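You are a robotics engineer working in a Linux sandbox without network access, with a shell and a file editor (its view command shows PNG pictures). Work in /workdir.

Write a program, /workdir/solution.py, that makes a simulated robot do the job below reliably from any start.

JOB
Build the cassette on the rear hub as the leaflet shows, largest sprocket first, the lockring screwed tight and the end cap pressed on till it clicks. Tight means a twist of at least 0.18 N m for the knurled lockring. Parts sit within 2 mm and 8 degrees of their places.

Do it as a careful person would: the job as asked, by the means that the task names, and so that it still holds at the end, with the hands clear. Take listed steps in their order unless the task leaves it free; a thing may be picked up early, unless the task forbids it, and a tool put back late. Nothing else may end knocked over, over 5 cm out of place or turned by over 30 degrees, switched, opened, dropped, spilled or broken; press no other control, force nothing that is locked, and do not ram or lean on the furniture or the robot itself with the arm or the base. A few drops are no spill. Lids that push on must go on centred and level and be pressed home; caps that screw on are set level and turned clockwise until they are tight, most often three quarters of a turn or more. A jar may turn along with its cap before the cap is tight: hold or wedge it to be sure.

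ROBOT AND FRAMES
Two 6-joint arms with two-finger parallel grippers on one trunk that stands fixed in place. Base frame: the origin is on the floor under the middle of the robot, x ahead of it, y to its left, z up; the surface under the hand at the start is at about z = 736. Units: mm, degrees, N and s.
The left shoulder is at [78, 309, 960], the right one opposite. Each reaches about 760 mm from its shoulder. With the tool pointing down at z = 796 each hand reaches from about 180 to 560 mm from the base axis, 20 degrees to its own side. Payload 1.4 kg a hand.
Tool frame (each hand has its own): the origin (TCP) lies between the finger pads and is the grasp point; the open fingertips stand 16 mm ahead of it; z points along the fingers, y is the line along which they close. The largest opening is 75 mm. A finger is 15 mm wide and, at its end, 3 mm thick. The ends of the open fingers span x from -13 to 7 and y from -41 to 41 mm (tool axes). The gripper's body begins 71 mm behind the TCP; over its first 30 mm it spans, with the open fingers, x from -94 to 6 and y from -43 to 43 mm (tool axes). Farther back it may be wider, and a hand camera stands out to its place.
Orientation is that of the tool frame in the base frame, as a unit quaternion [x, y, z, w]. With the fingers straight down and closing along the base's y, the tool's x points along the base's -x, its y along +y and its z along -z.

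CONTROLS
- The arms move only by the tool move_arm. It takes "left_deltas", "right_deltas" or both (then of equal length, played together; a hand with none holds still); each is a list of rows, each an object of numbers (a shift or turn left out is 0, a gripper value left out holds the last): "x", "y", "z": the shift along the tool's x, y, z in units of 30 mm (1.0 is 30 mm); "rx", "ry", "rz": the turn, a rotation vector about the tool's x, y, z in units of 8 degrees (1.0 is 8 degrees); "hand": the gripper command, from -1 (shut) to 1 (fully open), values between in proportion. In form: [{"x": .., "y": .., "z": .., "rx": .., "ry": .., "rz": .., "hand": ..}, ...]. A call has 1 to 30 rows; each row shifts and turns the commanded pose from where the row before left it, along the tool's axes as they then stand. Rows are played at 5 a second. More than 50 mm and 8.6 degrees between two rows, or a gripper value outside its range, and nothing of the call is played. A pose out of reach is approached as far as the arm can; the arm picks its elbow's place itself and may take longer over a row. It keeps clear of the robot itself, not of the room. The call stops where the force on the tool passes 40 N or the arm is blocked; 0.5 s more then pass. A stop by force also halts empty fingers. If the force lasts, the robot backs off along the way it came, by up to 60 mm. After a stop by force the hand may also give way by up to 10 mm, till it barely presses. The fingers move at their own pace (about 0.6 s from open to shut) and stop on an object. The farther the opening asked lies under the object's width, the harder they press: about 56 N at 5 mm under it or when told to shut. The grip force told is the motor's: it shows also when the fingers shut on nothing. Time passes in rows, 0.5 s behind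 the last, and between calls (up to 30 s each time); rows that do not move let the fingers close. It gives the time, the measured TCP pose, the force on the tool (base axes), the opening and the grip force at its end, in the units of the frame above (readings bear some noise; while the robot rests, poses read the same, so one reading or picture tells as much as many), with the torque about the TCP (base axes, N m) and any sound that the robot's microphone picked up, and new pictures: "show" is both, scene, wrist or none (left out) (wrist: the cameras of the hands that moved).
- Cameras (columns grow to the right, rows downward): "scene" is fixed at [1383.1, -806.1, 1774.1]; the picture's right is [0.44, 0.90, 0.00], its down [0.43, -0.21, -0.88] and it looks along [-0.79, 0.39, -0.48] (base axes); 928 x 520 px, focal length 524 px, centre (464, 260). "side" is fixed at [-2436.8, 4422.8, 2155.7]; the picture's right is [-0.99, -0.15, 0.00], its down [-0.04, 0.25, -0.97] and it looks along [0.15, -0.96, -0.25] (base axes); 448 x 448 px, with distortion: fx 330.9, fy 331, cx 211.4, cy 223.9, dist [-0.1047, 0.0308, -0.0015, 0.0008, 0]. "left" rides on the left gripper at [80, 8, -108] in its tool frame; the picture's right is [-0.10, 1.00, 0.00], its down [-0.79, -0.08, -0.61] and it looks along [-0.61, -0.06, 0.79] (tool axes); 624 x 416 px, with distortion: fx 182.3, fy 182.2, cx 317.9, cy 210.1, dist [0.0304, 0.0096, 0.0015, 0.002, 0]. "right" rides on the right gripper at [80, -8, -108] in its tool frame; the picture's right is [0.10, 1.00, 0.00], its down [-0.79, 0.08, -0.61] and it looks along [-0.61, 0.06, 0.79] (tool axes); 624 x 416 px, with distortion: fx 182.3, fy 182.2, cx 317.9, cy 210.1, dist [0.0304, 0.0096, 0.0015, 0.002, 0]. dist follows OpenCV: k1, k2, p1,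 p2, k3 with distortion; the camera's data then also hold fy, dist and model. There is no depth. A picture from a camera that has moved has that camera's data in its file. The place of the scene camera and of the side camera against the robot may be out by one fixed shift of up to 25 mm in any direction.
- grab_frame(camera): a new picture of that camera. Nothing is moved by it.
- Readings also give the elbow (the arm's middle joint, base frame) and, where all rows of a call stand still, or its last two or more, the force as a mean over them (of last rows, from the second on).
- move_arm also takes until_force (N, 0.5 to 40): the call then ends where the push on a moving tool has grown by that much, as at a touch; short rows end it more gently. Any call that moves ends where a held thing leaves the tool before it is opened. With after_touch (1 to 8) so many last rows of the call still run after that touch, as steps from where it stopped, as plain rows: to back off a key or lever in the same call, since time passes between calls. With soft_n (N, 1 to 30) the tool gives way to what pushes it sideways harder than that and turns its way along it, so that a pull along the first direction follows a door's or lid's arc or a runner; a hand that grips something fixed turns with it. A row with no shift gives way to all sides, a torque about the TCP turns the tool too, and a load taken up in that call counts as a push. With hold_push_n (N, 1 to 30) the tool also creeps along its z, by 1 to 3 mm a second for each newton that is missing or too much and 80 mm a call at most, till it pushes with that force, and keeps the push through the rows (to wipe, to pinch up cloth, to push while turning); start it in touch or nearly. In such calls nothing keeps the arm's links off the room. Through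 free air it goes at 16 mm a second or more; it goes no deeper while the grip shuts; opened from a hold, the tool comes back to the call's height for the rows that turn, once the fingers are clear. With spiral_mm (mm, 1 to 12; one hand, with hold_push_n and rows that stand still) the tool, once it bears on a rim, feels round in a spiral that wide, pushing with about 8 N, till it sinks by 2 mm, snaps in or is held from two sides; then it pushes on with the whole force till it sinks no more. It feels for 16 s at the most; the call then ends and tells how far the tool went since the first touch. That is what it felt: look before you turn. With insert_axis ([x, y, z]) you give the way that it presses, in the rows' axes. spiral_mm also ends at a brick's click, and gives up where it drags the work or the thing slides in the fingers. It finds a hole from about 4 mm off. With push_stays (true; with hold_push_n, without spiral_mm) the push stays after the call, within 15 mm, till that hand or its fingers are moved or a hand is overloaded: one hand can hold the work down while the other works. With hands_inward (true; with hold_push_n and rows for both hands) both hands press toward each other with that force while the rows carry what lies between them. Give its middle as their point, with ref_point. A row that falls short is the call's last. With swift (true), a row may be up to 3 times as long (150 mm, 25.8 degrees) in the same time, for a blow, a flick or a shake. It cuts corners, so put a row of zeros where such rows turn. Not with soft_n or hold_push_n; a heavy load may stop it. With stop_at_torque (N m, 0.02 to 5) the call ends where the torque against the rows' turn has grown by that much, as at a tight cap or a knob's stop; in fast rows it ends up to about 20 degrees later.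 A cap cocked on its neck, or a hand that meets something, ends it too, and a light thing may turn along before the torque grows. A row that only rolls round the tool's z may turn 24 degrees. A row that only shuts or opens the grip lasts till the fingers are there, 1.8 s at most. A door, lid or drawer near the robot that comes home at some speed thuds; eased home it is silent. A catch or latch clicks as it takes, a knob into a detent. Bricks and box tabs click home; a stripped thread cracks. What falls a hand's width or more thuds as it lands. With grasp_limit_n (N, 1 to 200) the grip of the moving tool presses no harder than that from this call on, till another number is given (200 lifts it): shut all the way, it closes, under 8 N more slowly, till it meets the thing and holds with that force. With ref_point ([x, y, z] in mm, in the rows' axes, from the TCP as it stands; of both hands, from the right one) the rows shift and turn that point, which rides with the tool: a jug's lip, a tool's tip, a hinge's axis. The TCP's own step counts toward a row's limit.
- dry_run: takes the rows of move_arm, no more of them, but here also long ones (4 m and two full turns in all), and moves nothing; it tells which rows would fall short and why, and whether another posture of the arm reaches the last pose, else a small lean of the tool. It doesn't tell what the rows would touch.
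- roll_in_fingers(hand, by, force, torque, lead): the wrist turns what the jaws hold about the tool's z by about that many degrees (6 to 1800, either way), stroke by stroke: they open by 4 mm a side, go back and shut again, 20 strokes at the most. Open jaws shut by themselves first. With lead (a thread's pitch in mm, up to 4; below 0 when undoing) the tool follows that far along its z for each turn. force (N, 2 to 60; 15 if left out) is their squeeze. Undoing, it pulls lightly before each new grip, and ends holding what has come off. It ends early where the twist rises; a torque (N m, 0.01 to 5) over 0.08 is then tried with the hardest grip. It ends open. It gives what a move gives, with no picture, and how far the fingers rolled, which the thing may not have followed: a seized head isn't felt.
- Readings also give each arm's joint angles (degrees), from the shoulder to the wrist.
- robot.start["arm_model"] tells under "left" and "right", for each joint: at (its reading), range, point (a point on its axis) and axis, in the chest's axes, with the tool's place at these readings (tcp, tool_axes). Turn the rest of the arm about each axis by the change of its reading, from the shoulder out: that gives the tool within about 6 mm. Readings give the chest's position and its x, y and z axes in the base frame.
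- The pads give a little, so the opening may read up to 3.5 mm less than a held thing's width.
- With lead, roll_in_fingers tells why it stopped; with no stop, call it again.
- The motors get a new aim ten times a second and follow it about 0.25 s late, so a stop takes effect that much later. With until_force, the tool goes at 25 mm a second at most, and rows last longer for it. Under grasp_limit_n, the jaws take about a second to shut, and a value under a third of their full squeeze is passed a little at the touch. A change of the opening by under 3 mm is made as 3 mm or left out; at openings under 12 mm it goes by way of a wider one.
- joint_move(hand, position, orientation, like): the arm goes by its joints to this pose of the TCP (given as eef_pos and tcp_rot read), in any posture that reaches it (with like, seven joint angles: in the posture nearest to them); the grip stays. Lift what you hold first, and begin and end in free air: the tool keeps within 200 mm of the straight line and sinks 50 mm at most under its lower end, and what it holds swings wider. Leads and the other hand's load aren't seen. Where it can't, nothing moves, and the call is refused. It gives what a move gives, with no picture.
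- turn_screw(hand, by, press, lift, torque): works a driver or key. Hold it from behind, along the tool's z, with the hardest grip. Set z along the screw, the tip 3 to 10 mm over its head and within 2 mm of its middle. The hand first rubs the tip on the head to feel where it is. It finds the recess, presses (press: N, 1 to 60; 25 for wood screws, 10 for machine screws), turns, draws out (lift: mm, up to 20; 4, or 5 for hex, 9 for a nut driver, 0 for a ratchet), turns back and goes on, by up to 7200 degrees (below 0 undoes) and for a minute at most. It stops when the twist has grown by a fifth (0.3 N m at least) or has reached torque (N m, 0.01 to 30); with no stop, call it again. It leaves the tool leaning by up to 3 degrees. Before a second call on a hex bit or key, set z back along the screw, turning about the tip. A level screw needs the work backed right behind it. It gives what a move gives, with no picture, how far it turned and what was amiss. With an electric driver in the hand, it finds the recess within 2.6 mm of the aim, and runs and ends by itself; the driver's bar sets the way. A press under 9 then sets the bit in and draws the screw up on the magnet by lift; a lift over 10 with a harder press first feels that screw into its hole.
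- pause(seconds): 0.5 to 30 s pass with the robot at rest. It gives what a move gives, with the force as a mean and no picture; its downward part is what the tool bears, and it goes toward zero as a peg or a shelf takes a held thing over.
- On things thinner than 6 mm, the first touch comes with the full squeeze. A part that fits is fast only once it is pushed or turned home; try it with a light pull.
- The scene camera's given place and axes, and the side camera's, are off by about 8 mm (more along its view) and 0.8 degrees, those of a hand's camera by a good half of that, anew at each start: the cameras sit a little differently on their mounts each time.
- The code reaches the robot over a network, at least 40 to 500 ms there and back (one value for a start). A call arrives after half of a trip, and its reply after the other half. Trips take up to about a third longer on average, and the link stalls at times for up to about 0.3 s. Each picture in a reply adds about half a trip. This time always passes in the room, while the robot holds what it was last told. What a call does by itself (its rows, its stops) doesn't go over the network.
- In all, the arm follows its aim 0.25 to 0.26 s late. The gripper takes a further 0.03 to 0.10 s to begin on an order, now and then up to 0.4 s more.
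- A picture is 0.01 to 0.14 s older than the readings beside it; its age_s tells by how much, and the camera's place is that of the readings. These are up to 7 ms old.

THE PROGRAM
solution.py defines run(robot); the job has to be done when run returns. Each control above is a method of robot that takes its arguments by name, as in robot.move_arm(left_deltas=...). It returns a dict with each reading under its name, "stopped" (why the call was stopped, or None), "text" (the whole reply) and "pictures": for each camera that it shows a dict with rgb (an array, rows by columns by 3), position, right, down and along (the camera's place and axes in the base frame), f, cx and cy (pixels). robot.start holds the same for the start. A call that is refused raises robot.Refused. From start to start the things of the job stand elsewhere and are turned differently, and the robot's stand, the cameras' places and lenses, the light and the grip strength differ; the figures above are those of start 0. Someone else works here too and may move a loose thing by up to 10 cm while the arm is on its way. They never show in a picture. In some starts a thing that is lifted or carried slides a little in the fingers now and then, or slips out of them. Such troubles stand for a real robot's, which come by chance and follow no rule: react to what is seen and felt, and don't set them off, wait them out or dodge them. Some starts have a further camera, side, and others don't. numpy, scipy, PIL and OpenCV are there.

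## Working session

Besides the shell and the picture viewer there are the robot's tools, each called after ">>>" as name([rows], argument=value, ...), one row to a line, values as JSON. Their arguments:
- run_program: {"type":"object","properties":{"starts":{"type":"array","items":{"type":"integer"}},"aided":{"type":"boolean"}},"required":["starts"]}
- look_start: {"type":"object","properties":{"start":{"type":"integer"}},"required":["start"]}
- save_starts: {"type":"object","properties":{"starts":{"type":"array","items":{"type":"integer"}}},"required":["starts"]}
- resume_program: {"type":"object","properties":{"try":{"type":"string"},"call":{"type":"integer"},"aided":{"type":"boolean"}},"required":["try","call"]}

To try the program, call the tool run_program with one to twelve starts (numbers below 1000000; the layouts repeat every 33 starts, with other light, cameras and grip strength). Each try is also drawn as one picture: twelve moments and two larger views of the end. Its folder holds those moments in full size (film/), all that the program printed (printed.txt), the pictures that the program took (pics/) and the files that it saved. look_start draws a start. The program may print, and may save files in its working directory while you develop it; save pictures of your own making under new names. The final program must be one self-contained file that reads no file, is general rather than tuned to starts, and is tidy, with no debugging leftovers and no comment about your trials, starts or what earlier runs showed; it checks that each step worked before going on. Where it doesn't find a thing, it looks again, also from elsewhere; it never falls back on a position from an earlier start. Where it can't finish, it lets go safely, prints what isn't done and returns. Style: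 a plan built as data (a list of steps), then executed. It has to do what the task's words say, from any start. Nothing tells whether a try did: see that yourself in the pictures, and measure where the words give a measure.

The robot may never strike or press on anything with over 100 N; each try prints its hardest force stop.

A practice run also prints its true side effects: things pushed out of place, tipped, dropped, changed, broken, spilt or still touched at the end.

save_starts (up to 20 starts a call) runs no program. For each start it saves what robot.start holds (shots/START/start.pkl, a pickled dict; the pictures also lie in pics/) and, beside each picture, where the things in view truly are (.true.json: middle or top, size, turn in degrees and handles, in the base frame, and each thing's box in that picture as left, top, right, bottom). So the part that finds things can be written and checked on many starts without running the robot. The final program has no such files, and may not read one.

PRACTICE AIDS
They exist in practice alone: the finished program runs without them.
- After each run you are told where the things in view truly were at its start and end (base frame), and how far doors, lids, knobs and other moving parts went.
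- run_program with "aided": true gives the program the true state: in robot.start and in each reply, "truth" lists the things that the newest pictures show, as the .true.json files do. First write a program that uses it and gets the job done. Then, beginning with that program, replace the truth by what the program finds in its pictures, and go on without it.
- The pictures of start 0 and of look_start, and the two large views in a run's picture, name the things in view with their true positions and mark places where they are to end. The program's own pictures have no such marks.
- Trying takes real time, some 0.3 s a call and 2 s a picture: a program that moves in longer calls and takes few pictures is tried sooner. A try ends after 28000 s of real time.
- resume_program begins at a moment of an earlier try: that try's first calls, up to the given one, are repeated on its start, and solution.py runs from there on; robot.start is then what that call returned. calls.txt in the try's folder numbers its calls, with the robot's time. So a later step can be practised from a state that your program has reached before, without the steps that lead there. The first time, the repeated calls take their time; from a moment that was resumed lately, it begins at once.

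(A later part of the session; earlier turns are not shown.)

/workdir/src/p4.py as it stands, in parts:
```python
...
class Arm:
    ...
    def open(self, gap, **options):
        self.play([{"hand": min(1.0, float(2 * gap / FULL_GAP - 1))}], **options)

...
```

```bash
cd /workdir && cat src/p4.py src/p5.py
```

```text
# ---------------------------------------------------------------------- arms

SIGN = {"left": 1, "right": -1}
UPPER_ARM, FOREARM, WRIST_LINK, WRIST = 264.0, 252.2, 74.0, np.array([-44, 0, -166.3])
FULL_GAP = 75.0
SLACK = spread(0.8, 0.25)
GOOD_SCENE = 0.47


def shoulder(side):
    return np.array([60.0, 300.0 * SIGN[side], 960.0])


def posture(side, pose):
    """For a tool pose in the base frame: the degrees left to the nearest joint limit
    (the stretched elbow is one), and the tool's twist for a degree of each joint."""
    wrist = pose(WRIST)
    out = polar(1, bearing(wrist - shoulder(side)))
    across, root = np.array([-out[1], out[0], 0]), shoulder(side) + 20 * out
    swing = pose.R[:, 2] @ across
    link = unit(pose.R[:, 2] - swing * across)
    fifth = np.cross(across, link)
    reach = wrist - WRIST_LINK * link - root
    bend = np.arccos(np.clip((reach @ reach - UPPER_ARM ** 2 - FOREARM ** 2) / (2 * UPPER_ARM * FOREARM), -1, 1))
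    lift = np.arctan2(reach @ out, reach[2]) - np.arctan2(FOREARM * np.sin(bend), UPPER_ARM + FOREARM * np.cos(bend))
    elbow = root + UPPER_ARM * (np.sin(lift) * out + np.cos(lift) * UP)
    bend, lift, swing = np.degrees([bend, lift, np.arcsin(swing)])
    nod = 166.2 - bearing((-link[2], link @ out)) - lift - bend
    margin = min(bend - 12, 160 - bend, 88 - abs(nod), 88 - abs(swing), 118 - abs(bearing(fifth @ pose.R)))
    axes = np.array([UP, across, across, across, fifth, pose.R[:, 2]])
    points = np.array([shoulder(side), root, elbow, root + reach, wrist, wrist])
    return margin, np.c_[np.cross(np.radians(axes), pose.p - points), axes].T


def between(start, goal, step, angle):
    """Evenly spaced poses from just after the start up to the goal."""
    twist = goal - start
    count = int(max(np.linalg.norm(twist[:3]) / step, np.linalg.norm(twist[3:]) / angle)) + 1
    return [start + twist * (i + 1) / count for i in range(count)]


def gripper_balls(hand, gap):
    """Centres and radii of balls that hold the gripper and wrist, fingertips apart."""
    half = gap / 2
    balls = np.array([[-12, half + 4, -20, 20], [-15, half + 8, -52, 25], [-55, half + 4, -55, 25],
                      [-20, 22, -86, 34], [-68, 22, -86, 34], [-44, 0, -130, 38],
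                      [-44, 0, -175, 52], [-44, 0, -240, 55]])
    balls = np.r_[balls, balls[:5] * [1, -1, 1, 1]]
    return hand(balls[:, :3]), balls[:, 3]


class Arm:
    """An arm that is steered in the board frame.

    Its readings are off the truth.  Each picture refines a belief of where the board
    stands (x, y, z, yaw) and of each joint's offset; what is left over is the slack.
    """

    def __init__(self, job, side):
        self.job, self.side, self.sign = job, side, SIGN[side]
        self.belief, self.slack, self.covariance = np.zeros(10), np.zeros(6), None
        self.mount = None

    def read(self, name):
        return self.job.reply[f"{self.side}_{name}"]

    @property
    def reading(self):
        return Pose(self.read("eef_pos"), Rotation.from_quat(self.read("tcp_rot")).as_matrix())

    @property
    def gap(self):
        return self.read("finger_gap")

    @property
    def board(self):
        return Pose(self.belief[:3], turn(self.belief[3] * UP))

    @property
    def hand(self):
        return self.board.inverse() @ (self.reading + self.error(self.reading))

    def error(self, reading):
        return posture(self.side, reading)[1] @ self.belief[4:] + self.slack

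    def reading_for(self, hand):
        true = reading = self.board @ hand
        for _ in range(3):
            reading = true + -self.error(reading)
        return reading

    def margin(self, hand):
        true = self.board @ hand
        return posture(self.side, true + -self.error(true))[0]

    def heading_to(self, point):
        return bearing(point - self.board.inverse()(shoulder(self.side)))

    def sensitivity(self):
        lever = np.cross(np.radians(UP), self.reading.p - self.board.p)
        return np.c_[-np.eye(6, 3), -np.r_[lever, UP], posture(self.side, self.reading)[1]]

    def doubt(self):
        slopes = self.sensitivity()
        return np.linalg.cholesky(slopes @ self.covariance @ slopes.T + SLACK ** 2)

    def learn(self, hand):
        """Take in where a picture shows the hand to be."""
        self.slack = np.zeros(6)
        if self.covariance is None:
            yaw = (self.reading @ hand.inverse()).yaw
            self.belief = np.r_[self.reading.p - turn(yaw * UP) @ hand.p, yaw, np.zeros(6)]
            self.covariance = np.diag(np.square([30, 30, 30, 8, 0.3, 1, 1.3, 1.5, 1.5, 2.5]))
        slopes, doubt = self.sensitivity(), self.doubt()
        gain = self.covariance @ slopes.T @ np.linalg.inv(doubt @ doubt.T)
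        self.belief += gain @ (self.board @ hand - self.board @ self.hand)
        self.covariance += 1e-3 * np.eye(10) - gain @ slopes @ self.covariance
        self.slack = self.board @ hand - self.board @ self.hand

    def rows(self, poses, step, angle):
        rows, last = [], self.reading
        for goal in poses:
            for pose in between(last, self.reading_for(goal), step, angle):
                twist = (last.inverse() @ pose - Pose()) / [30, 30, 30, 8, 8, 8]
                rows.append(dict(zip(("x", "y", "z", "rx", "ry", "rz"), twist.tolist())))
                last = pose
        return rows

    def play(self, rows, **options):
        """Play rows; tell why they were stopped, if they were."""
        for first in range(0, len(rows), 30):
            options[f"{self.side}_deltas"] = rows[first:first + 30]
            self.job.reply = self.job.robot.move_arm(**options)
            if self.job.reply["stopped"]:
                break
        return self.job.reply["stopped"]

    def move(self, *poses, gap=None, step=35, angle=7, **options):
        rows = self.rows(poses, step, angle)
        if gap is not None:
            rows[0]["hand"] = min(1.0, float(2 * gap / FULL_GAP - 1))
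        return self.play(rows, **options)

    def open(self, gap, **options):
        self.play([{"hand": min(1.0, float(2 * gap / FULL_GAP - 1))}], **options)

    def settle(self, goal, within, tries=8):
        """Edge toward a pose.  The joints stick and slip, so each step makes up only part of the way."""
        for _ in range(tries):
            off = goal - self.hand
            if np.linalg.norm(off[:3] / within) < 1 and np.linalg.norm(off[3:]) < 0.8:
                break
            self.move(self.hand + 0.5 * off)

    def lower(self, goal, by, **options):
        """Go down from about the goal."""
        self.move((self.hand + 0.4 * (goal - self.hand)).raised(-by), **options)

    def picture(self):
        return self.job.robot.grab_frame(camera=self.side)["pictures"][self.side]


# ------------------------------------------------------------------- the job

Grasp = namedtuple("Grasp", "arm grip width yaw")


def note(*a):
    pass


class Job:
    def __init__(self, robot):
        self.robot, self.reply = robot, robot.start
        self.arms = [Arm(self, side) for side in SIGN]
        self.parts = make_parts()
        for part in self.parts.values():
            part.pose = Pose(part.post, turn([0, 0, -90 + 23 * part.teeth]))
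        self.scene = make_fixtures() + list(self.parts.values())
        self.top = SHOULDER

    def other(self, arm):
        return self.arms[arm is self.arms[0]]

    # ---- seeing

    def survey(self, arm):
        """Calibrate a hand's camera and find the board, from several places if need be."""
        posts = np.array([[*part.post[:2], POST_TOP] for part in self.parts.values() if part.radius > 15])
        shots = [(arm.picture(), arm.gap)]
        given = shots[0][0]
        axes = Rotation.from_matrix(np.array([given["right"], given["down"], given["along"]]).T)
        nominal = arm.reading.inverse() @ Pose(given["position"], axes.as_matrix())
        arm.belief, arm.slack, arm.covariance = np.zeros(10), np.zeros(6), None
        for x, y, heading, tilt in ((330, 240, -15, 8), (400, 200, -25, 12), (290, 300, 0, 15), (380, 330, -40, 15)):
            arm.move(Pose((x, y * arm.sign, 1000), pointing(heading * arm.sign, tilt)), gap=FULL_GAP)
            shots.append((arm.picture(), arm.gap))
            arm.mount, support = fit_mount(shots, nominal)
            note("mount", arm.side, support, arm.mount - nominal)
            view = View(shots[-1][0], arm.reading @ arm.mount)
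            view.cover(arm.reading, arm.gap)
            best = Fit(None, 0.0)
            for view.camera in find_board(view, posts, 765):
                for doubt in (spread(6, 1.5), spread(2, 0.5)):
                    view.camera, support = fit_camera(view, self.scene, view.camera.p * [0, 0.7, 0], doubt)
                if support > best.support:
                    best = Fit(view.camera, support)
            if best.support > 0.56:
                arm.learn(best.pose @ arm.mount.inverse())
                return
        raise Failed("the board with the hub was not found")

    def look(self, arm, unsure=None):
        """Take a picture, and find from it where the hand truly is."""
        hand, other = arm.hand, self.other(arm)
        view = View(arm.picture(), hand @ arm.mount)
        view.cover(hand, arm.gap)
        if (view.camera.inverse()(other.hand(GRIPPER_BODY))[:, 2] > 0).any():
            view.cover(other.hand, other.gap)
        for widen in (1.3, 3, 6):
            view.camera = hand @ arm.mount
            view.camera, support = fit_camera(view, self.scene, hand.p, widen * arm.doubt(), unsure)
            if support > GOOD_SCENE:
                arm.learn(view.camera @ arm.mount.inverse())
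                note("look", arm.side, view, support, arm.hand - hand)
                return view
        note("look", arm.side, view, support, "LOST")
        raise Failed("the board is not where it was")

    def find_in_hand(self, arm, part, grip):
        """Look where a held part is; returns its pose in the tool frame."""
        part.pose = arm.hand @ grip
        views = [self.look(eye, part) for eye in (arm, self.other(arm))]
        keyed, pivot = bool(part.teeth), np.r_[0, 0, 0, arm.hand.R[:, 1]]
        firm = fit_part(views, part, arm.hand @ grip, spread(0.3, (0.15, 0.15, 0.4 * keyed)), self.scene)
        slid = fit_part(views, part, arm.hand @ grip, np.c_[spread(2, (1.5, 1.5, 2 * keyed)), 6 * pivot], self.scene)
        part.pose, support = slid if slid.support > firm.support + 0.04 else firm
        note("held", part, views, firm.support, slid.support, (part.pose - Pose(R=turn(part.pose.yaw * UP)))[:5],
             wrap(part.pose.yaw - 30, 60) * keyed, "slip", arm.hand.inverse() @ part.pose - grip)
        return arm.hand.inverse() @ part.pose

    # ---- planning

    def rest(self, arm):
        place = np.array([-110, 215 * arm.sign, 200])
        return Pose(place, pointing(0.6 * arm.heading_to(place), 25))

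    def room(self, hand, gap):
        """How far the gripper stays from the hub and its stand."""
        centres, radii = gripper_balls(hand, gap)
        hub = np.maximum(np.hypot(*centres[:, :2].T) - 36, centres[:, 2] - AXLE_TOP)
        stand = np.linalg.norm(np.maximum(abs(centres) - STAND[2], 0), axis=1)
        return (np.minimum(hub, stand) - radii).min()

    def grips(self, part):
        """Ways to pinch a part: the hand's heading, the middle and the width, in its frame."""
        if not part.teeth:
            return [(heading, np.zeros(3), 2 * part.radius) for heading in range(0, 360, 10)]
        tips = polar(part.radius, np.arange(part.teeth) * 360 / part.teeth)
        pairs = [(a, b) for skip in {part.teeth // 2, (part.teeth + 1) // 2}
                 for a, b in zip(tips, np.roll(tips, skip, axis=0))]
        return [(bearing(a - b) - 90, (a + b) / 2, np.linalg.norm(a - b)) for a, b in pairs]

    def plan_grasp(self, part, depth):
        options = []
        for arm, tilt, (heading, middle, width) in itertools.product(self.arms, range(15, 56, 5), self.grips(part)):
            to_part, to_hub = arm.heading_to(part.pose.p), arm.heading_to(np.zeros(3))
            off = wrap(heading + part.pose.yaw - to_part)
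            if abs(off) > 50 or arm.sign * part.pose.p[1] < -60:
                continue
            yaws = np.arange(RIB_YAW, 360, RIB_PITCH) if part.teeth else [to_hub - heading]
            for yaw in yaws:
                off_hub = wrap(heading + yaw - to_hub)
                cost = tilt + (off / 9) ** 2 + (off_hub / 5) ** 2
                options.append((cost, arm, tilt, heading, middle, width, yaw))
        for _, arm, tilt, heading, middle, width, yaw in sorted(options, key=lambda option: option[0]):
            inset = depth / (1.2 * np.sin(np.radians(tilt)) + np.cos(np.radians(tilt)))
            pad = Pose(FINGERTIP - inset * np.array([1.2, 0, 1]))
            hold = Pose(middle + max(part.height / 2, part.height - 3) * UP, pointing(heading, tilt)) @ pad.inverse()
            pick, place = part.pose @ hold, Pose(R=turn(yaw * UP)) @ hold
            if (self.room(pick, width + 10) > 10
                    and min(arm.margin(pose) for pose in (pick, pick.raised(45), place.raised(AXLE_TOP + 22))) > 12
                    and arm.margin(place.raised(FREEHUB_TOP)) > 25):
                note("grasp", part.name, arm.side, "tilt", tilt, "headings", wrap(heading + part.pose.yaw), wrap(heading + yaw))
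                return Grasp(arm, hold.inverse(), width, yaw)
        raise Failed(f"no way to take the {part.name}")

    def watch(self, eye, hands, gap):
        """Bring a hand's camera to where it sees the hub's top from the side of the working hand."""
        target, best = FREEHUB_TOP * UP, (np.inf, None)
        balls = [gripper_balls(hand, gap) for hand in hands]
        centres, radii = (np.concatenate(column) for column in zip(*balls))
        first = bearing(-hands[0].R[:, 0])
        options = itertools.product(range(20, 91, 10), (160, 180, 210, 240), (30, 42), (10, 20, 30, 40))
        for azimuth, distance, aside, tilt in options:
            cost = distance / abs(np.sin(np.radians(azimuth * eye.sign + first))) + tilt / 2 - aside / 2
            if cost >= best[0]:
                continue
            axes = pointing((aside - azimuth) * eye.sign, tilt)
            camera = target - polar(0.89 * distance, -azimuth * eye.sign, -0.45 * distance)
            pose = Pose(camera - axes @ eye.mount.p, axes)
            own, own_radii = gripper_balls(pose, 20)
            apart = np.linalg.norm(own[:, None] - centres, axis=2) - own_radii[:, None] - radii
            if apart.min() > 22 and self.room(pose, 20) > 25 and eye.margin(pose) > 12:
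                best = (cost, pose, azimuth, distance, aside, tilt)
        note("watch", best[0], best[2:])
        eye.move(best[1] or self.rest(eye), gap=20)

    # ---- handling

    def fetch(self, part, depth):
        """Pick a part up and hold it over the axle."""
        arm, grip, width, yaw = self.plan_grasp(part, depth)
        arm.move(self.rest(arm), (part.pose @ grip.inverse()).raised(45), gap=width + 10)
        view = self.look(arm)
        found = fit_part([view], part, part.pose, spread((1, 1, 0), (0, 0, 2 * bool(part.teeth))), self.scene)
        moved_by = found.pose - part.pose
        part.pose = found.pose
        note("onpost", part, [view], found.support, moved_by)
        pick = part.pose @ grip.inverse()
        above = pick.raised(depth + 6)
        arm.move(above, step=15)
        self.look(arm)
        arm.settle(above, (0.7, 0.7, 1.5))
        arm.lower(above, above.p[2] - pick.p[2], step=4)
        for _ in range(4):
            arm.settle(pick, 0.6)
            self.look(arm)
            if np.linalg.norm(pick.p - arm.hand.p) < 0.4 + depth / 10:
                break
        arm.open(0)
        note("closed", arm.gap, width, arm.read("grip_force"), arm.hand - pick)
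        grip = arm.hand.inverse() @ part.pose
        arm.move(pick.raised(8), pick.raised(45))
        over = Pose((AXLE_TOP + 20) * UP, turn(yaw * UP)) @ grip.inverse()
        self.watch(self.other(arm), [over, over.raised(-35), over.raised(-70)], width + 10)
        arm.move(self.rest(arm), over)
        return Grasp(arm, grip, width, yaw)

    def thread(self, part, grasp, mouth, release):
        """Bring a held part over the shaft that it meets at the height mouth, and down to release."""
        arm, grip, _, yaw = grasp

        def goal(z):
            return Pose(z * UP, turn(yaw * UP)) @ grip.inverse()
        grip = self.find_in_hand(arm, part, grip)
        low = max(release, mouth - 4)
        for attempt in range(4):
            arm.move(goal(mouth + 4), step=15)
            for _ in range(4):
                arm.settle(goal(mouth + 2.5), (0.4, 0.4, 1.5))
                grip = self.find_in_hand(arm, part, grip)
                if np.hypot(*part.pose.p[:2]) < 0.7 and abs(wrap(part.pose.yaw - yaw)) < 1:
                    break
            arm.lower(goal(part.pose.p[2]), part.pose.p[2] - low + 0.5, step=1.5)
            for _ in range(3):
                grip = self.find_in_hand(arm, part, grip)
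                threaded = part.pose.p[2] < max(mouth - 2, release + 0.6) and np.hypot(*part.pose.p[:2]) < 1
                if threaded:
                    break
                middle = goal(part.pose.p[2] - 0.7)
                arm.move(*[middle + np.r_[polar(1.2, a), 0, 0, 2 * np.sin(np.radians(1.5 * a))]
                           for a in range(0, 720, 60)], middle)
            if threaded:
                break
        if release < low:
            arm.move(goal(release), step=4, until_force=15)
            grip = self.find_in_hand(arm, part, grip)
        return grip

    def stack(self, part):
        depth = np.clip(FREEHUB_TOP - self.top + part.height / 2 - 2.5, 3.5, 7)
        arm, grip, width, yaw = grasp = self.fetch(part, depth)
        release = self.top + max(0, depth - part.height / 2 - 3 * bool(part.teeth))
        self.thread(part, grasp, FREEHUB_TOP, release)

        def goal(z):
            return Pose(z * UP, turn(yaw * UP))
        arm.open(width + 10)
        arm.move(arm.hand.raised(AXLE_TOP + 20 - release))
        part.pose = goal(self.top)
        views = [self.look(eye, part) for eye in (arm, self.other(arm))]
        part.pose, support = fit_part(views, part, part.pose, spread((0.3, 0.3, 2), (1, 1, 1 * bool(part.teeth))), self.scene)
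        note("seated", part, views, support, part.pose - goal(self.top))
        part.pose = goal(self.top)
        self.top += part.height
        arm.move(self.rest(arm))

    def screw_on(self, part):
        pass

    def press_on(self, part):
        pass


def run(robot):
    job = Job(robot)
    for arm in job.arms:
        job.survey(arm)
    for arm in job.arms:
        arm.move(job.rest(arm))
        job.look(arm)
    for step in PLAN:
        getattr(job, step.action)(job.parts[step.part])
```

```bash
cd /workdir && cat dev/build.py dev/tail.py dev/ed.py dev/dv.py dev/sv.py dev/st.py dev/x_l.py; ls; ls dev
```

```text
import sys,glob
src=''.join(open(f).read() for f in sorted(glob.glob('/workdir/src/p[0-9].py')))
a=sys.argv[1:]
if a[:1]!=['final']:
    first,last=(int(a[0]),int(a[1])) if a else (0,16)
    state=glob.glob(f'/workdir/runs/{a[2]}/state{first}.pkl')[0] if len(a)>2 else None
    src+=open('/workdir/dev/tail.py').read()+f'FIRST,LAST,STATE={first},{last},{state!r}\n'
    for f in a[3:]: src+=open(f).read()
open('/workdir/solution.py','w').write(src); compile(src,'s','exec')


# ======================= development tail
import pickle as _pk, os as _os, time as _time, traceback as _tb
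cv2.setNumThreads(1)
np.set_printoptions(precision=2, suppress=True, linewidth=250)
class _Dev:
    log = None; n = 0; calls = 0; truth = None; job = None
def _fmt(x):
    if isinstance(x, View): return '#%d' % x.id
    if isinstance(x, Part): return x.name
    if isinstance(x, Pose): return str(x - Pose())
    if isinstance(x, (float, np.floating)): return '%.2f' % x
    if isinstance(x, (list, tuple)): return '(' + ','.join(_fmt(y) for y in x) + ')'
    if isinstance(x, np.ndarray): return '[' + ' '.join('%.1f' % y for y in x.ravel()) + ']'
    return str(x)
def _w(s):
    with open('log.txt', 'a') as f: f.write(s + '\n')
def note(*a):
    _w(' '.join(_fmt(x) for x in a))
    views = [x for x in a if isinstance(x, View)] + [y for x in a if isinstance(x, list) for y in x if isinstance(y, View)]
    job = _Dev.job
    if views and job:
        part = next((x.name for x in a if isinstance(x, Part)), None)
        rec = dict(tag=a[0], text=' '.join(_fmt(x) for x in a), part=part, views=[(v.id, v.camera.p, v.camera.R, np.packbits(v.covered)) for v in views],
                   poses={n: (p.pose.p, p.pose.R) for n, p in job.parts.items()}, truth=_Dev.truth,
                   hands={r.side: (r.hand.p, r.hand.R, r.gap) for r in job.arms})
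        with open('notes.pkl', 'ab') as f: _pk.dump(rec, f)
_vinit = View.__init__
def _vi(self, picture, camera):
    _vinit(self, picture, camera); self.id = picture.get('id', -1)
View.__init__ = _vi
_jinit = Job.__init__
def _ji(self, robot):
    _jinit(self, robot); _Dev.job = self
Job.__init__ = _ji
class _Robot:
    def __init__(s, r): s.r = r; s.start = r.start; s.Refused = r.Refused
    def __getattr__(s, name):
        def call(**k):
            o = getattr(s.r, name)(**k); _Dev.calls += 1
            for c, p in (o.get('pictures') or {}).items():
                p['id'] = _Dev.n; _os.makedirs('raw', exist_ok=True)
                _pk.dump({**p, 'rgb': cv2.imencode('.png', p['rgb'])[1], 'cam': c}, open('raw/%d.pkl' % _Dev.n, 'wb')); _Dev.n += 1
                _Dev.truth = o.get('truth')
            if name != 'grab_frame':
                h = 'left' if 'left_deltas' in k or k.get('hand') == 'left' else 'right'; rows = k.get(h + '_deltas', [])
                extra = [l for l in o['text'].split('\n') if not l.startswith(('left_', 'right_', 'time', 'chest', 'left joints', 'right joints')) and l.strip()]
                _w('   c%d t%.0f %s %dr %s p%s F%s M%s g%.1f/%.0f %s %s' % (_Dev.calls, o['time'], h[0], len(rows), {a: b for a, b in k.items() if 'deltas' not in a} or '',
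                   _fmt(np.array(o[h + '_eef_pos'])), _fmt(np.array(o[h + '_ft_force'])), o[h + '_moment'], o[h + '_finger_gap'], o[h + '_grip_force'], o['stopped'] or '', ' '.join(extra)[:300]))
            return o
        return call
def _save(job, k):
    _pk.dump(dict(calls=_Dev.calls, top=job.top, poses={n: (p.pose.p, p.pose.R) for n, p in job.parts.items()},
                  arms=[(a.belief, a.slack, a.covariance, a.mount.p, a.mount.R) for a in job.arms]), open('state%d.pkl' % k, 'wb'))
    _w('== step %d %s after call %d cpu %.0f' % (k, PLAN0[k].part, _Dev.calls, _time.process_time()))
def _load(job, path):
    d = _pk.load(open(path, 'rb')); job.top = d['top']; _Dev.calls = d['calls']
    for n, v in d['poses'].items(): job.parts[n].pose = Pose(*v)
    for a, v in zip(job.arms, d['arms']): a.belief, a.slack, a.covariance = v[:3]; a.mount = Pose(*v[3:])
PLAN0 = list(PLAN)
def _wrapstep(name):
    f = getattr(Job, name)
    def g(self, part):
        k = [s.part for s in PLAN0].index(part.name)
        if not _os.path.exists('state%d.pkl' % k): _save(self, k)
        try: return f(self, part)
        except Exception as e:
            _w('!! %r' % e + ('' if isinstance(e, Failed) else _tb.format_exc())); raise
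    setattr(Job, name, g)
for _n in ('stack', 'screw_on', 'press_on'): _wrapstep(_n)
_run = run
def run(robot):
    PLAN[:] = PLAN0[FIRST:LAST]
    if STATE:
        _sv = Job.survey
        def sv(self, arm):
            if arm is self.arms[1]: _load(self, STATE); Job.survey = _sv
        Job.survey = sv
    _run(_Robot(robot))
def sub(f,*pairs):
    f='/workdir/src/'+f+'.py' if '/' not in f else f; s=open(f).read()
    for a,b in zip(pairs[::2],pairs[1::2]):
        if isinstance(a,tuple):
            i=s.index(a[0]); j=s.index(a[1],i+1) if a[1] else len(s); s=s[:i]+b+s[j:]
        else:
            assert s.count(a)==1,(s.count(a),a); s=s.replace(a,b)
    open(f,'w').write(s)
import sys,pickle,time,json,glob,os
for f in sorted(glob.glob('/workdir/src/p[0-9].py')): exec(compile(open(f).read(),f,'exec'))
np.set_printoptions(precision=2,suppress=True,linewidth=200)
def draw(view,sets,sc=3,crop=(0,0,624,416),g=.7,text='',mask=False):
    rgb=view.rgb.copy()
    if mask: rgb[view.covered>0,1]//=2
    rgb=np.pad(rgb[::-1,::-1,::-1],((200,200),(200,200),(0,0)))
    im=rgb[crop[1]+200:crop[3]+200,crop[0]+200:crop[2]+200]
    im=cv2.resize(im,None,fx=sc,fy=sc,interpolation=cv2.INTER_CUBIC); im=(255*(im/255.)**g).astype(np.uint8)
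    for P,col in sets:
        for u in ((np.array([623,415])-view.project(P[:,:3])-crop[:2]+.5)*sc-.5):
            if np.abs(u).max()<5000: cv2.circle(im,(int(u[0]*8),int(u[1]*8)),6,col,-1,cv2.LINE_AA,3)
    cv2.putText(im,text,(3,14),0,.5,(0,255,255))
    return im
def around(view,p,w,h):
    u=np.clip(np.array([623,415])-view.project(np.array(p,float)),0,[623,415]).astype(int); return (u[0]-w//2,u[1]-h//2,u[0]+w//2,u[1]+h//2)
def mont(ims,cols,out='/workdir/v/a.png'):
    ims=list(ims)
    while len(ims)%cols: ims.append(ims[0]*0)
    cv2.imwrite(out,np.vstack([np.hstack(ims[i:i+cols]) for i in range(0,len(ims),cols)]))
def trueboard(s):
    import kin
    o,R,y=kin.board(s); return Pose(o,R)
def picpose(p): return Pose(p['position'],Rotation.from_matrix(np.array([p['right'],p['down'],p['along']]).T).as_matrix())
def readpose(r,h): return Pose(r[h+'_eef_pos'],Rotation.from_quat(r[h+'_tcp_rot']).as_matrix())
def rundir(r): return sorted(glob.glob(f'/workdir/runs/{r}' if 'start' in r else '/workdir/runs/%03d_start%s'%(int(r.split(':')[0]),(r+':*').split(':')[1])))[0]
def notes(d):
    f=open(d+'/notes.pkl','rb');out=[]
    try:
        while 1: out.append(pickle.load(f))
    except EOFError: return out
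def rawpic(d,i):
    p=pickle.load(open(f'{d}/raw/{i}.pkl','rb'));p['rgb']=cv2.imdecode(p['rgb'],1);return p
_P=make_parts();_F=make_fixtures()
def restore(d,n,parts=_P,fx=_F):
    for k,v in n['poses'].items(): parts[k].pose=Pose(*v)
    vs=[]
    for i,p,R,cov in n['views']:
        v=View(rawpic(d,i),Pose(p,R));v.covered=np.unpackbits(cov).reshape(416,624);v.id=i;vs.append(v)
    return vs,parts.get(n['part']),fx+list(parts.values())
from dv import *
# sv.py run cols scale w h overlay(0 none,1 part,2 all) ids...
d=rundir(sys.argv[1]);cols,sc,w,h,ov=int(sys.argv[2]),float(sys.argv[3]),int(sys.argv[4]),int(sys.argv[5]),int(sys.argv[6]);N=notes(d);ims=[]
for a in sys.argv[7:]:
    if ':' in a: d=rundir(a);N=notes(d);continue
    i=int(a);ns=[n for n in N if i in[v[0] for v in n['views']]]
    if not ns: ims.append(draw(View(rawpic(d,i),Pose()),[],sc,(312-w//2,208-h//2,312+w//2,208+h//2),text=a));continue
    n=ns[-1];vs,part,scene=restore(d,n);v=[v for v in vs if v.id==i][0];sets=[]
    if ov>1: sets.append((v.visible_edges([t for t in scene if t is not part],scene),(0,255,255)))
    if ov and part: sets.append((v.visible_edges([part],scene),(0,255,0)))
    ims.append(draw(v,sets,sc,(0,0,624,416) if w>600 else around(v,part.pose.p if part else [0,0,140],w,h),text=f"{i} {n['tag']} {n['part']}"))
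mont(ims,cols)
import sys,re,glob,numpy as np
for d in sorted(sum((glob.glob('/workdir/runs/%03d_*'%int(a)) for a in sys.argv[1:]),[])):
    L=open(d+'/log.txt').read().split('\n');steps=[];big=[];t=0
    for l in L:
        m=re.match(r'   c\d+ t(\d+)',l)
        if m: t=int(m[1])
        if l.startswith('=='): steps.append([t,0,0])
        if l.startswith('held'):
            steps[-1][1]+=1;s=np.array(re.search(r'slip \[(.*?)\]',l)[1].split(),float)
            if np.linalg.norm(s[:3])>2 or np.linalg.norm(s[3:])>2.5: big.append(l[5:130])
        if l.startswith('wiggle') or ' 25r ' in l: steps[-1][2]+=1
    sup=[float(l.split()[3]) for l in L if l.startswith('look')]
    T=[s[0] for s in steps]+[t]
    print(d[14:],'t',t,'minlook',min(sup),' '.join('%d/%d/%d'%(b-s[0],s[1],s[2]) for s,b in zip(steps,T[1:])))
    for l in big[:4]: print('     ',l)
    for l in [l for l in L if l.startswith('!!') or 'LOST' in l or (l.startswith('   c') and not re.search(r'g[0-9.]*/\d+ *$',l) and 'torque grew' not in l)][:6]: print('    >',re.sub(r' p\[.*?\]','',l.strip())[:200])

def tr(*names): return [(t['name'][:6], t['centre'], t['yaw'], t['tilt']) for t in _Dev.truth if any(n in t['name'] for n in names)]
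def screw_on(self, part):
    self.top = 143.45
    arm, grip, width, yaw = grasp = self.fetch(part, 4)
    grip = self.thread(part, grasp, AXLE_TOP + 5, 151)
    goal = lambda z, y=0: Pose(z * UP, turn((yaw + y) * UP)) @ grip.inverse()
    self.watch(self.other(arm), [goal(147, y) for y in (0, -40, -20, 20, 40)], width + 10)
    arm.move(*[goal(151, y) for y in range(5, 41, 5)])
    arm.settle(goal(150, 40), (0.5, 0.5, 1))
    arm.lower(goal(150, 40), 5, step=1)
    z = 146
    for k in range(25):
        stop = arm.move(*[goal(z, y) for y in range(35, -41, -5)], stop_at_torque=0.3)
        self.find_in_hand(arm, part, grip)
        note('stroke', k, stop, arm.read('moment'), tr('lock', 'eleven'))
        z = part.pose.p[2]
        if stop: break
        arm.open(width + 10)
        arm.move(*[goal(z + 1, y) for y in range(-34, 41, 6)])
        self.look(arm)
        arm.settle(goal(z, 40), 0.8)
        arm.open(0)
        z -= 0.7
    for i in range(14):
        arm.move(Pose(R=turn([0, 0, -2])) @ arm.hand)
        self.look(arm)
        note('more', (arm.hand @ grip).yaw, arm.read('moment'), tr('lock', 'eleven'))
        if abs(arm.read('moment')[2]) > 1: break
    arm.open(width + 10)
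    arm.move(arm.hand.raised(25))
    views = [self.look(eye, part) for eye in (arm, self.other(arm))]
    part.pose, support = fit_part(views, part, part.pose, spread((0.5, 0.5, 2), (1, 1, 0)), self.scene)
    note("seated", part, views, support, part.pose, tr('lock', 'eleven'))
def press_on(self, part):
    arm, grip, width, yaw = grasp = self.fetch(part, 6)
    grip = self.thread(part, grasp, AXLE_TOP, AXLE_TOP - 2)
    goal = lambda z, y=0: Pose(z * UP, turn((yaw + y) * UP)) @ grip.inverse()
    for i in range(12):
        stop = arm.lower(goal(part.pose.p[2]), 2.5, step=1)
        grip = self.find_in_hand(arm, part, grip)
        note('press', stop, arm.read('ft_force'), tr('cap'))
        if stop or arm.read('ft_force')[2] > 33: break
    arm.open(width + 10)
    arm.move(arm.hand.raised(25))
    views = [self.look(eye, part) for eye in (arm, self.other(arm))]
    part.pose, support = fit_part(views, part, part.pose, spread((0.5, 0.5, 2), (1, 1, 0)), self.scene)
    note("seated", part, views, support, part.pose, tr('lock', 'cap'))
Job.screw_on = screw_on; Job.press_on = press_on
dev
pics
runs
shots
solution.py
src
start0
v
D.json
__pycache__
ba.py
base0.py
build.py
calf.py
cals.py
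cs.py
dv.py
e1.py
ed.py
em.py
id.py
kin.py
kin0.py
lm.py
mont.py
pl.py
reach.py
st.py
sv.py
t1.py
t2.py
t3.py
t4.py
t5.py
t6.py
tail.py
views.pkl
vis0.py
vis1.py
x_id.py
x_l.py
```

```bash
cd /workdir && ls runs; ls runs/013*; sed -e 's/ p\[/ [/' runs/013*/log.txt | grep -E "stroke|more|seated|press|closed|grasp|watch" | cut -c1-260
```

```text
003_start5
004_start5
005_start27
005_start31
006_start5
007_start4
008_start31
009_start0
009_start4
010_start0
011_start1
011_start12
011_start2
011_start3
012_start1
013_start1
calls.txt
film
film.png
log.txt
notes.pkl
pics
printed.txt
raw
solution.py
grasp lockring right tilt 30 headings 30.00 42.86
closed 37.20 39.00 52.20 [-0.2 0.0 -0.4 0.0 -0.3 0.1]
watch 224.34 (50,240,42,10)
watch 224.33 (50,240,42,10)
stroke 0 None (-0.22,-0.06,0.08) ((eleven,(493.00,30.00,902.00),144.00,0),(knurle,(493.00,30.00,909.00),-33.00,0))
stroke 1 None (-0.32,-0.03,0.07) ((eleven,(493.00,30.00,902.00),145.00,0),(knurle,(493.00,30.00,908.00),-111.00,0))
stroke 2 None (-0.03,-0.01,0.06) ((eleven,(493.00,30.00,902.00),145.00,0),(knurle,(493.00,30.00,908.00),170.00,0))
stroke 3 None (-0.01,-0.16,0.06) ((eleven,(493.00,30.00,902.00),145.00,0),(knurle,(493.00,30.00,908.00),91.00,0))
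stroke 4 None (-0.35,0.12,0.06) ((eleven,(493.00,30.00,902.00),146.00,0),(knurle,(493.00,30.00,908.00),13.00,0))
stroke 5 None (-0.12,0.08,0.12) ((eleven,(493.00,30.00,903.00),143.00,0),(knurle,(493.00,30.00,907.00),-65.00,0))
stroke 6 None (0.12,-0.12,0.08) ((eleven,(493.00,30.00,903.00),144.00,0),(knurle,(493.00,30.00,907.00),-144.00,0))
stroke 7 None (-0.06,-0.06,0.07) ((eleven,(495.00,28.00,904.00),110.00,1),(knurle,(493.00,30.00,907.00),141.00,0))
stroke 8 None (-0.01,0.03,0.06) ((eleven,(494.00,27.00,904.00),37.00,1),(knurle,(493.00,30.00,907.00),142.00,0))
stroke 9 None (0.01,0.07,0.07) ((eleven,(496.00,29.00,904.00),-23.00,1),(knurle,(493.00,30.00,907.00),141.00,0))
stroke 10 None (0.03,-0.05,0.17) ((eleven,(492.00,33.00,904.00),-10.00,0),(knurle,(493.00,30.00,907.00),61.00,0))
stroke 11 stopped in row 3 (right hand): the torque grew by the amount asked; the commanded pose is now the measured one (0.00,-0.14,-0.13) ((eleven,(492.00,33.00,904.00),-10.00,0),(knurle,(493.00,30.00,907.00),55.00,0))
more -45.48 (0.05,0.12,0.20) ((eleven,(492.00,33.00,904.00),-10.00,0),(knurle,(493.00,30.00,907.00),55.00,0))
more -47.18 (0.05,-0.02,0.21) ((eleven,(492.00,33.00,904.00),-10.00,0),(knurle,(493.00,30.00,907.00),54.00,0))
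more -49.13 (-0.02,-0.07,0.22) ((eleven,(492.00,33.00,904.00),-10.00,0),(knurle,(493.00,30.00,907.00),52.00,0))
more -51.02 (0.05,-0.09,0.20) ((eleven,(492.00,33.00,904.00),-10.00,0),(knurle,(493.00,30.00,907.00),51.00,0))
more -52.81 (0.00,0.02,0.20) ((eleven,(492.00,33.00,904.00),-10.00,0),(knurle,(493.00,30.00,907.00),49.00,0))
more -53.98 (0.00,-0.04,0.31) ((eleven,(492.00,33.00,904.00),-10.00,0),(knurle,(493.00,30.00,907.00),49.00,0))
more -56.30 (-0.05,0.00,0.29) ((eleven,(492.00,33.00,904.00),-10.00,0),(knurle,(493.00,30.00,907.00),47.00,0))
more -58.52 (-0.03,0.02,0.22) ((eleven,(492.00,33.00,904.00),-10.00,0),(knurle,(493.00,30.00,907.00),44.00,0))
more -60.63 (-0.02,0.01,0.22) ((eleven,(492.00,33.00,904.00),-10.00,0),(knurle,(493.00,30.00,907.00),43.00,0))
more -62.56 (-0.05,0.02,0.24) ((eleven,(492.00,33.00,904.00),-10.00,0),(knurle,(493.00,30.00,907.00),41.00,0))
more -64.70 (0.04,0.01,0.33) ((eleven,(492.00,33.00,904.00),-10.00,0),(knurle,(493.00,30.00,907.00),39.00,0))
more -66.62 (0.00,0.06,0.30) ((eleven,(492.00,33.00,904.00),-10.00,0),(knurle,(493.00,30.00,907.00),37.00,0))
more -68.71 (0.20,0.04,0.23) ((eleven,(492.00,33.00,904.00),-10.00,0),(knurle,(493.00,30.00,907.00),35.00,0))
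more -71.08 (0.07,0.21,0.25) ((eleven,(492.00,33.00,904.00),-10.00,0),(knurle,(493.00,30.00,907.00),33.00,0))
seated lockring (#64,#65) 0.74 [  0.3    0.25 145.19   0.8   -1.1  -45.24] ((eleven,(492.00,33.00,904.00),-10.00,0),(knurle,(493.00,30.00,907.00),33.00,0))
grasp end cap right tilt 30 headings 30.00 43.14
closed 19.80 20.80 52.20 [0.6 -0.1 0.5 -0.1 0.1 -0.1]
watch 224.34 (50,240,42,10)
press None (-5.50,-2.80,-1.00) ((axle e,(493.00,30.00,925.00),7.00,5))
press None (4.90,3.30,4.00) ((axle e,(493.00,30.00,922.00),8.00,5))
press None (3.60,3.20,6.40) ((axle e,(493.00,30.00,922.00),8.00,4))
press None (-6.10,-4.40,2.30) ((axle e,(493.00,30.00,922.00),8.00,5))
press None (-6.70,-5.30,5.70) ((axle e,(493.00,30.00,922.00),8.00,7))
press None (-6.70,-5.40,8.00) ((axle e,(493.00,30.00,922.00),8.00,7))
press None (-2.00,-0.80,11.90) ((axle e,(493.00,30.00,921.00),8.00,7))
press None (-4.40,-4.30,12.60) ((axle e,(493.00,30.00,921.00),7.00,7))
press None (-3.60,-2.40,19.00) ((axle e,(493.00,30.00,921.00),7.00,6))
press None (-5.80,-5.30,16.30) ((axle e,(493.00,30.00,921.00),7.00,6))
press None (-4.60,-3.90,21.00) ((axle e,(493.00,30.00,921.00),7.00,6))
press None (-6.40,-4.80,22.90) ((axle e,(493.00,30.00,921.00),7.00,6))
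seated end cap (#108,#109) 0.72 [  0.9    1.11 156.51   2.47  -0.21 -77.02] ((knurle,(493.00,30.00,907.00),33.00,0),(axle e,(492.00,30.00,924.00),-5.00,7))
```

View /workdir/start0/pics/000_scene.png

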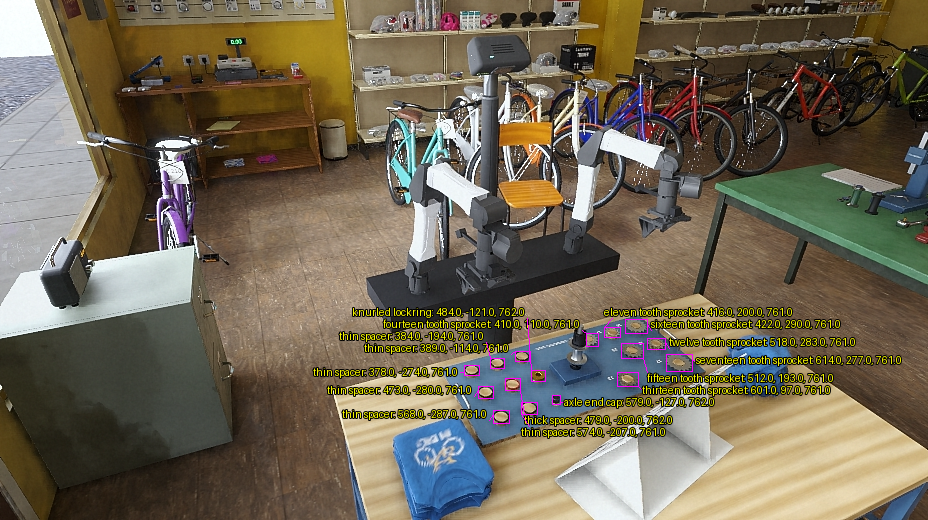

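```bash
cd /workdir && ls shots | head -40 | tr '\n' ' '; ls shots/0 shots/0/pics; python -c "
import json
d=json.load(open('shots/0/pics/000_scene.true.json'))
print(type(d))
for t in (d if isinstance(d,list) else d.get('things',d)): print(t)
" | cut -c1-330
```

```text
0 1 10 11 12 13 14 15 16 17 18 19 2 20 21 22 23 24 25 26 27 28 29 3 30 31 32 4 5 6 7 8 9 shots/0:
pics
start.pkl

shots/0/pics:
000_left.json
000_left.png
000_left.true.json
000_right.json
000_right.png
000_right.true.json
000_scene.json
000_scene.png
000_scene.true.json
000_side.json
000_side.png
000_side.true.json
<class 'dict'>
{'name': 'thick spacer', 'centre': [479.0, -200.0, 762.0], 'size': [41.0, 41.0, 4.0], 'yaw': -94.0, 'tilt': 0, 'foot_top_z': [760.0, 764.0], 'box': [505, 378, 520, 390]}
{'name': 'seventeen tooth sprocket', 'centre': [614.0, 277.0, 761.0], 'size': [72.0, 72.0, 2.0], 'yaw': -63.0, 'tilt': 0, 'foot_top_z': [760.0, 761.0], 'box': [666, 354, 692, 371]}
{'name': 'thin spacer', 'centre': [389.0, -114.0, 761.0], 'size': [41.0, 41.0, 3.0], 'yaw': -94.0, 'tilt': 0, 'foot_top_z': [760.0, 763.0], 'box': [515, 351, 529, 361]}
{'name': 'sixteen tooth sprocket', 'centre': [422.0, 290.0, 761.0], 'size': [68.0, 68.0, 2.0], 'yaw': -86.0, 'tilt': 0, 'foot_top_z': [760.0, 761.0], 'box': [625, 319, 647, 333]}
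{'name': 'thin spacer', 'centre': [384.0, -194.0, 761.0], 'size': [41.0, 41.0, 3.0], 'yaw': -94.0, 'tilt': 0, 'foot_top_z': [760.0, 763.0], 'box': [490, 358, 504, 368]}
{'name': 'fifteen tooth sprocket', 'centre': [512.0, 193.0, 761.0], 'size': [64.0, 64.0, 2.0], 'yaw': -109.0, 'tilt': 0, 'foot_top_z': [760.0, 761.0], 'box': [621, 343, 643, 358]}
{'name': 'thin spacer', 'centre': [378.0, -274.0, 761.0], 'size': [41.0, 41.0, 3.0], 'yaw': -94.0, 'tilt': 0, 'foot_top_z': [760.0, 763.0], 'box': [464, 365, 479, 375]}
{'name': 'fourteen tooth sprocket', 'centre': [410.0, 110.0, 761.0], 'size': [60.0, 60.0, 2.0], 'yaw': -132.0, 'tilt': 0, 'foot_top_z': [760.0, 761.0], 'box': [586, 333, 598, 346]}
{'name': 'thin spacer', 'centre': [473.0, -280.0, 761.0], 'size': [41.0, 41.0, 3.0], 'yaw': -94.0, 'tilt': 0, 'foot_top_z': [760.0, 763.0], 'box': [478, 386, 493, 398]}
{'name': 'thirteen tooth sprocket', 'centre': [601.0, 97.0, 761.0], 'size': [56.0, 56.0, 2.0], 'yaw': -155.0, 'tilt': 0, 'foot_top_z': [760.0, 761.0], 'box': [617, 372, 638, 386]}
{'name': 'thin spacer', 'centre': [568.0, -287.0, 761.0], 'size': [41.0, 41.0, 3.0], 'yaw': -94.0, 'tilt': 0, 'foot_top_z': [760.0, 763.0], 'box': [493, 410, 509, 423]}
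{'name': 'twelve tooth sprocket', 'centre': [518.0, 283.0, 761.0], 'size': [52.0, 52.0, 2.0], 'yaw': -178.0, 'tilt': 0, 'foot_top_z': [760.0, 761.0], 'box': [647, 338, 665, 349]}
{'name': 'thin spacer', 'centre': [574.0, -207.0, 761.0], 'size': [41.0, 41.0, 3.0], 'yaw': -94.0, 'tilt': 0, 'foot_top_z': [760.0, 763.0], 'box': [521, 402, 537, 414]}
{'name': 'eleven tooth sprocket', 'centre': [416.0, 200.0, 761.0], 'size': [48.0, 48.0, 2.0], 'yaw': 159.0, 'tilt': 0, 'foot_top_z': [760.0, 761.0], 'box': [604, 327, 620, 337]}
{'name': 'knurled lockring', 'centre': [484.0, -121.0, 762.0], 'size': [39.0, 39.0, 13.0], 'yaw': -4.0, 'tilt': 0, 'foot_top_z': [756.0, 769.0], 'box': [531, 370, 545, 381]}
{'name': 'axle end cap', 'centre': [579.0, -127.0, 762.0], 'size': [21.0, 21.0, 14.0], 'yaw': -4.0, 'tilt': 0, 'foot_top_z': [756.0, 769.0], 'box': [552, 395, 560, 404]}
```

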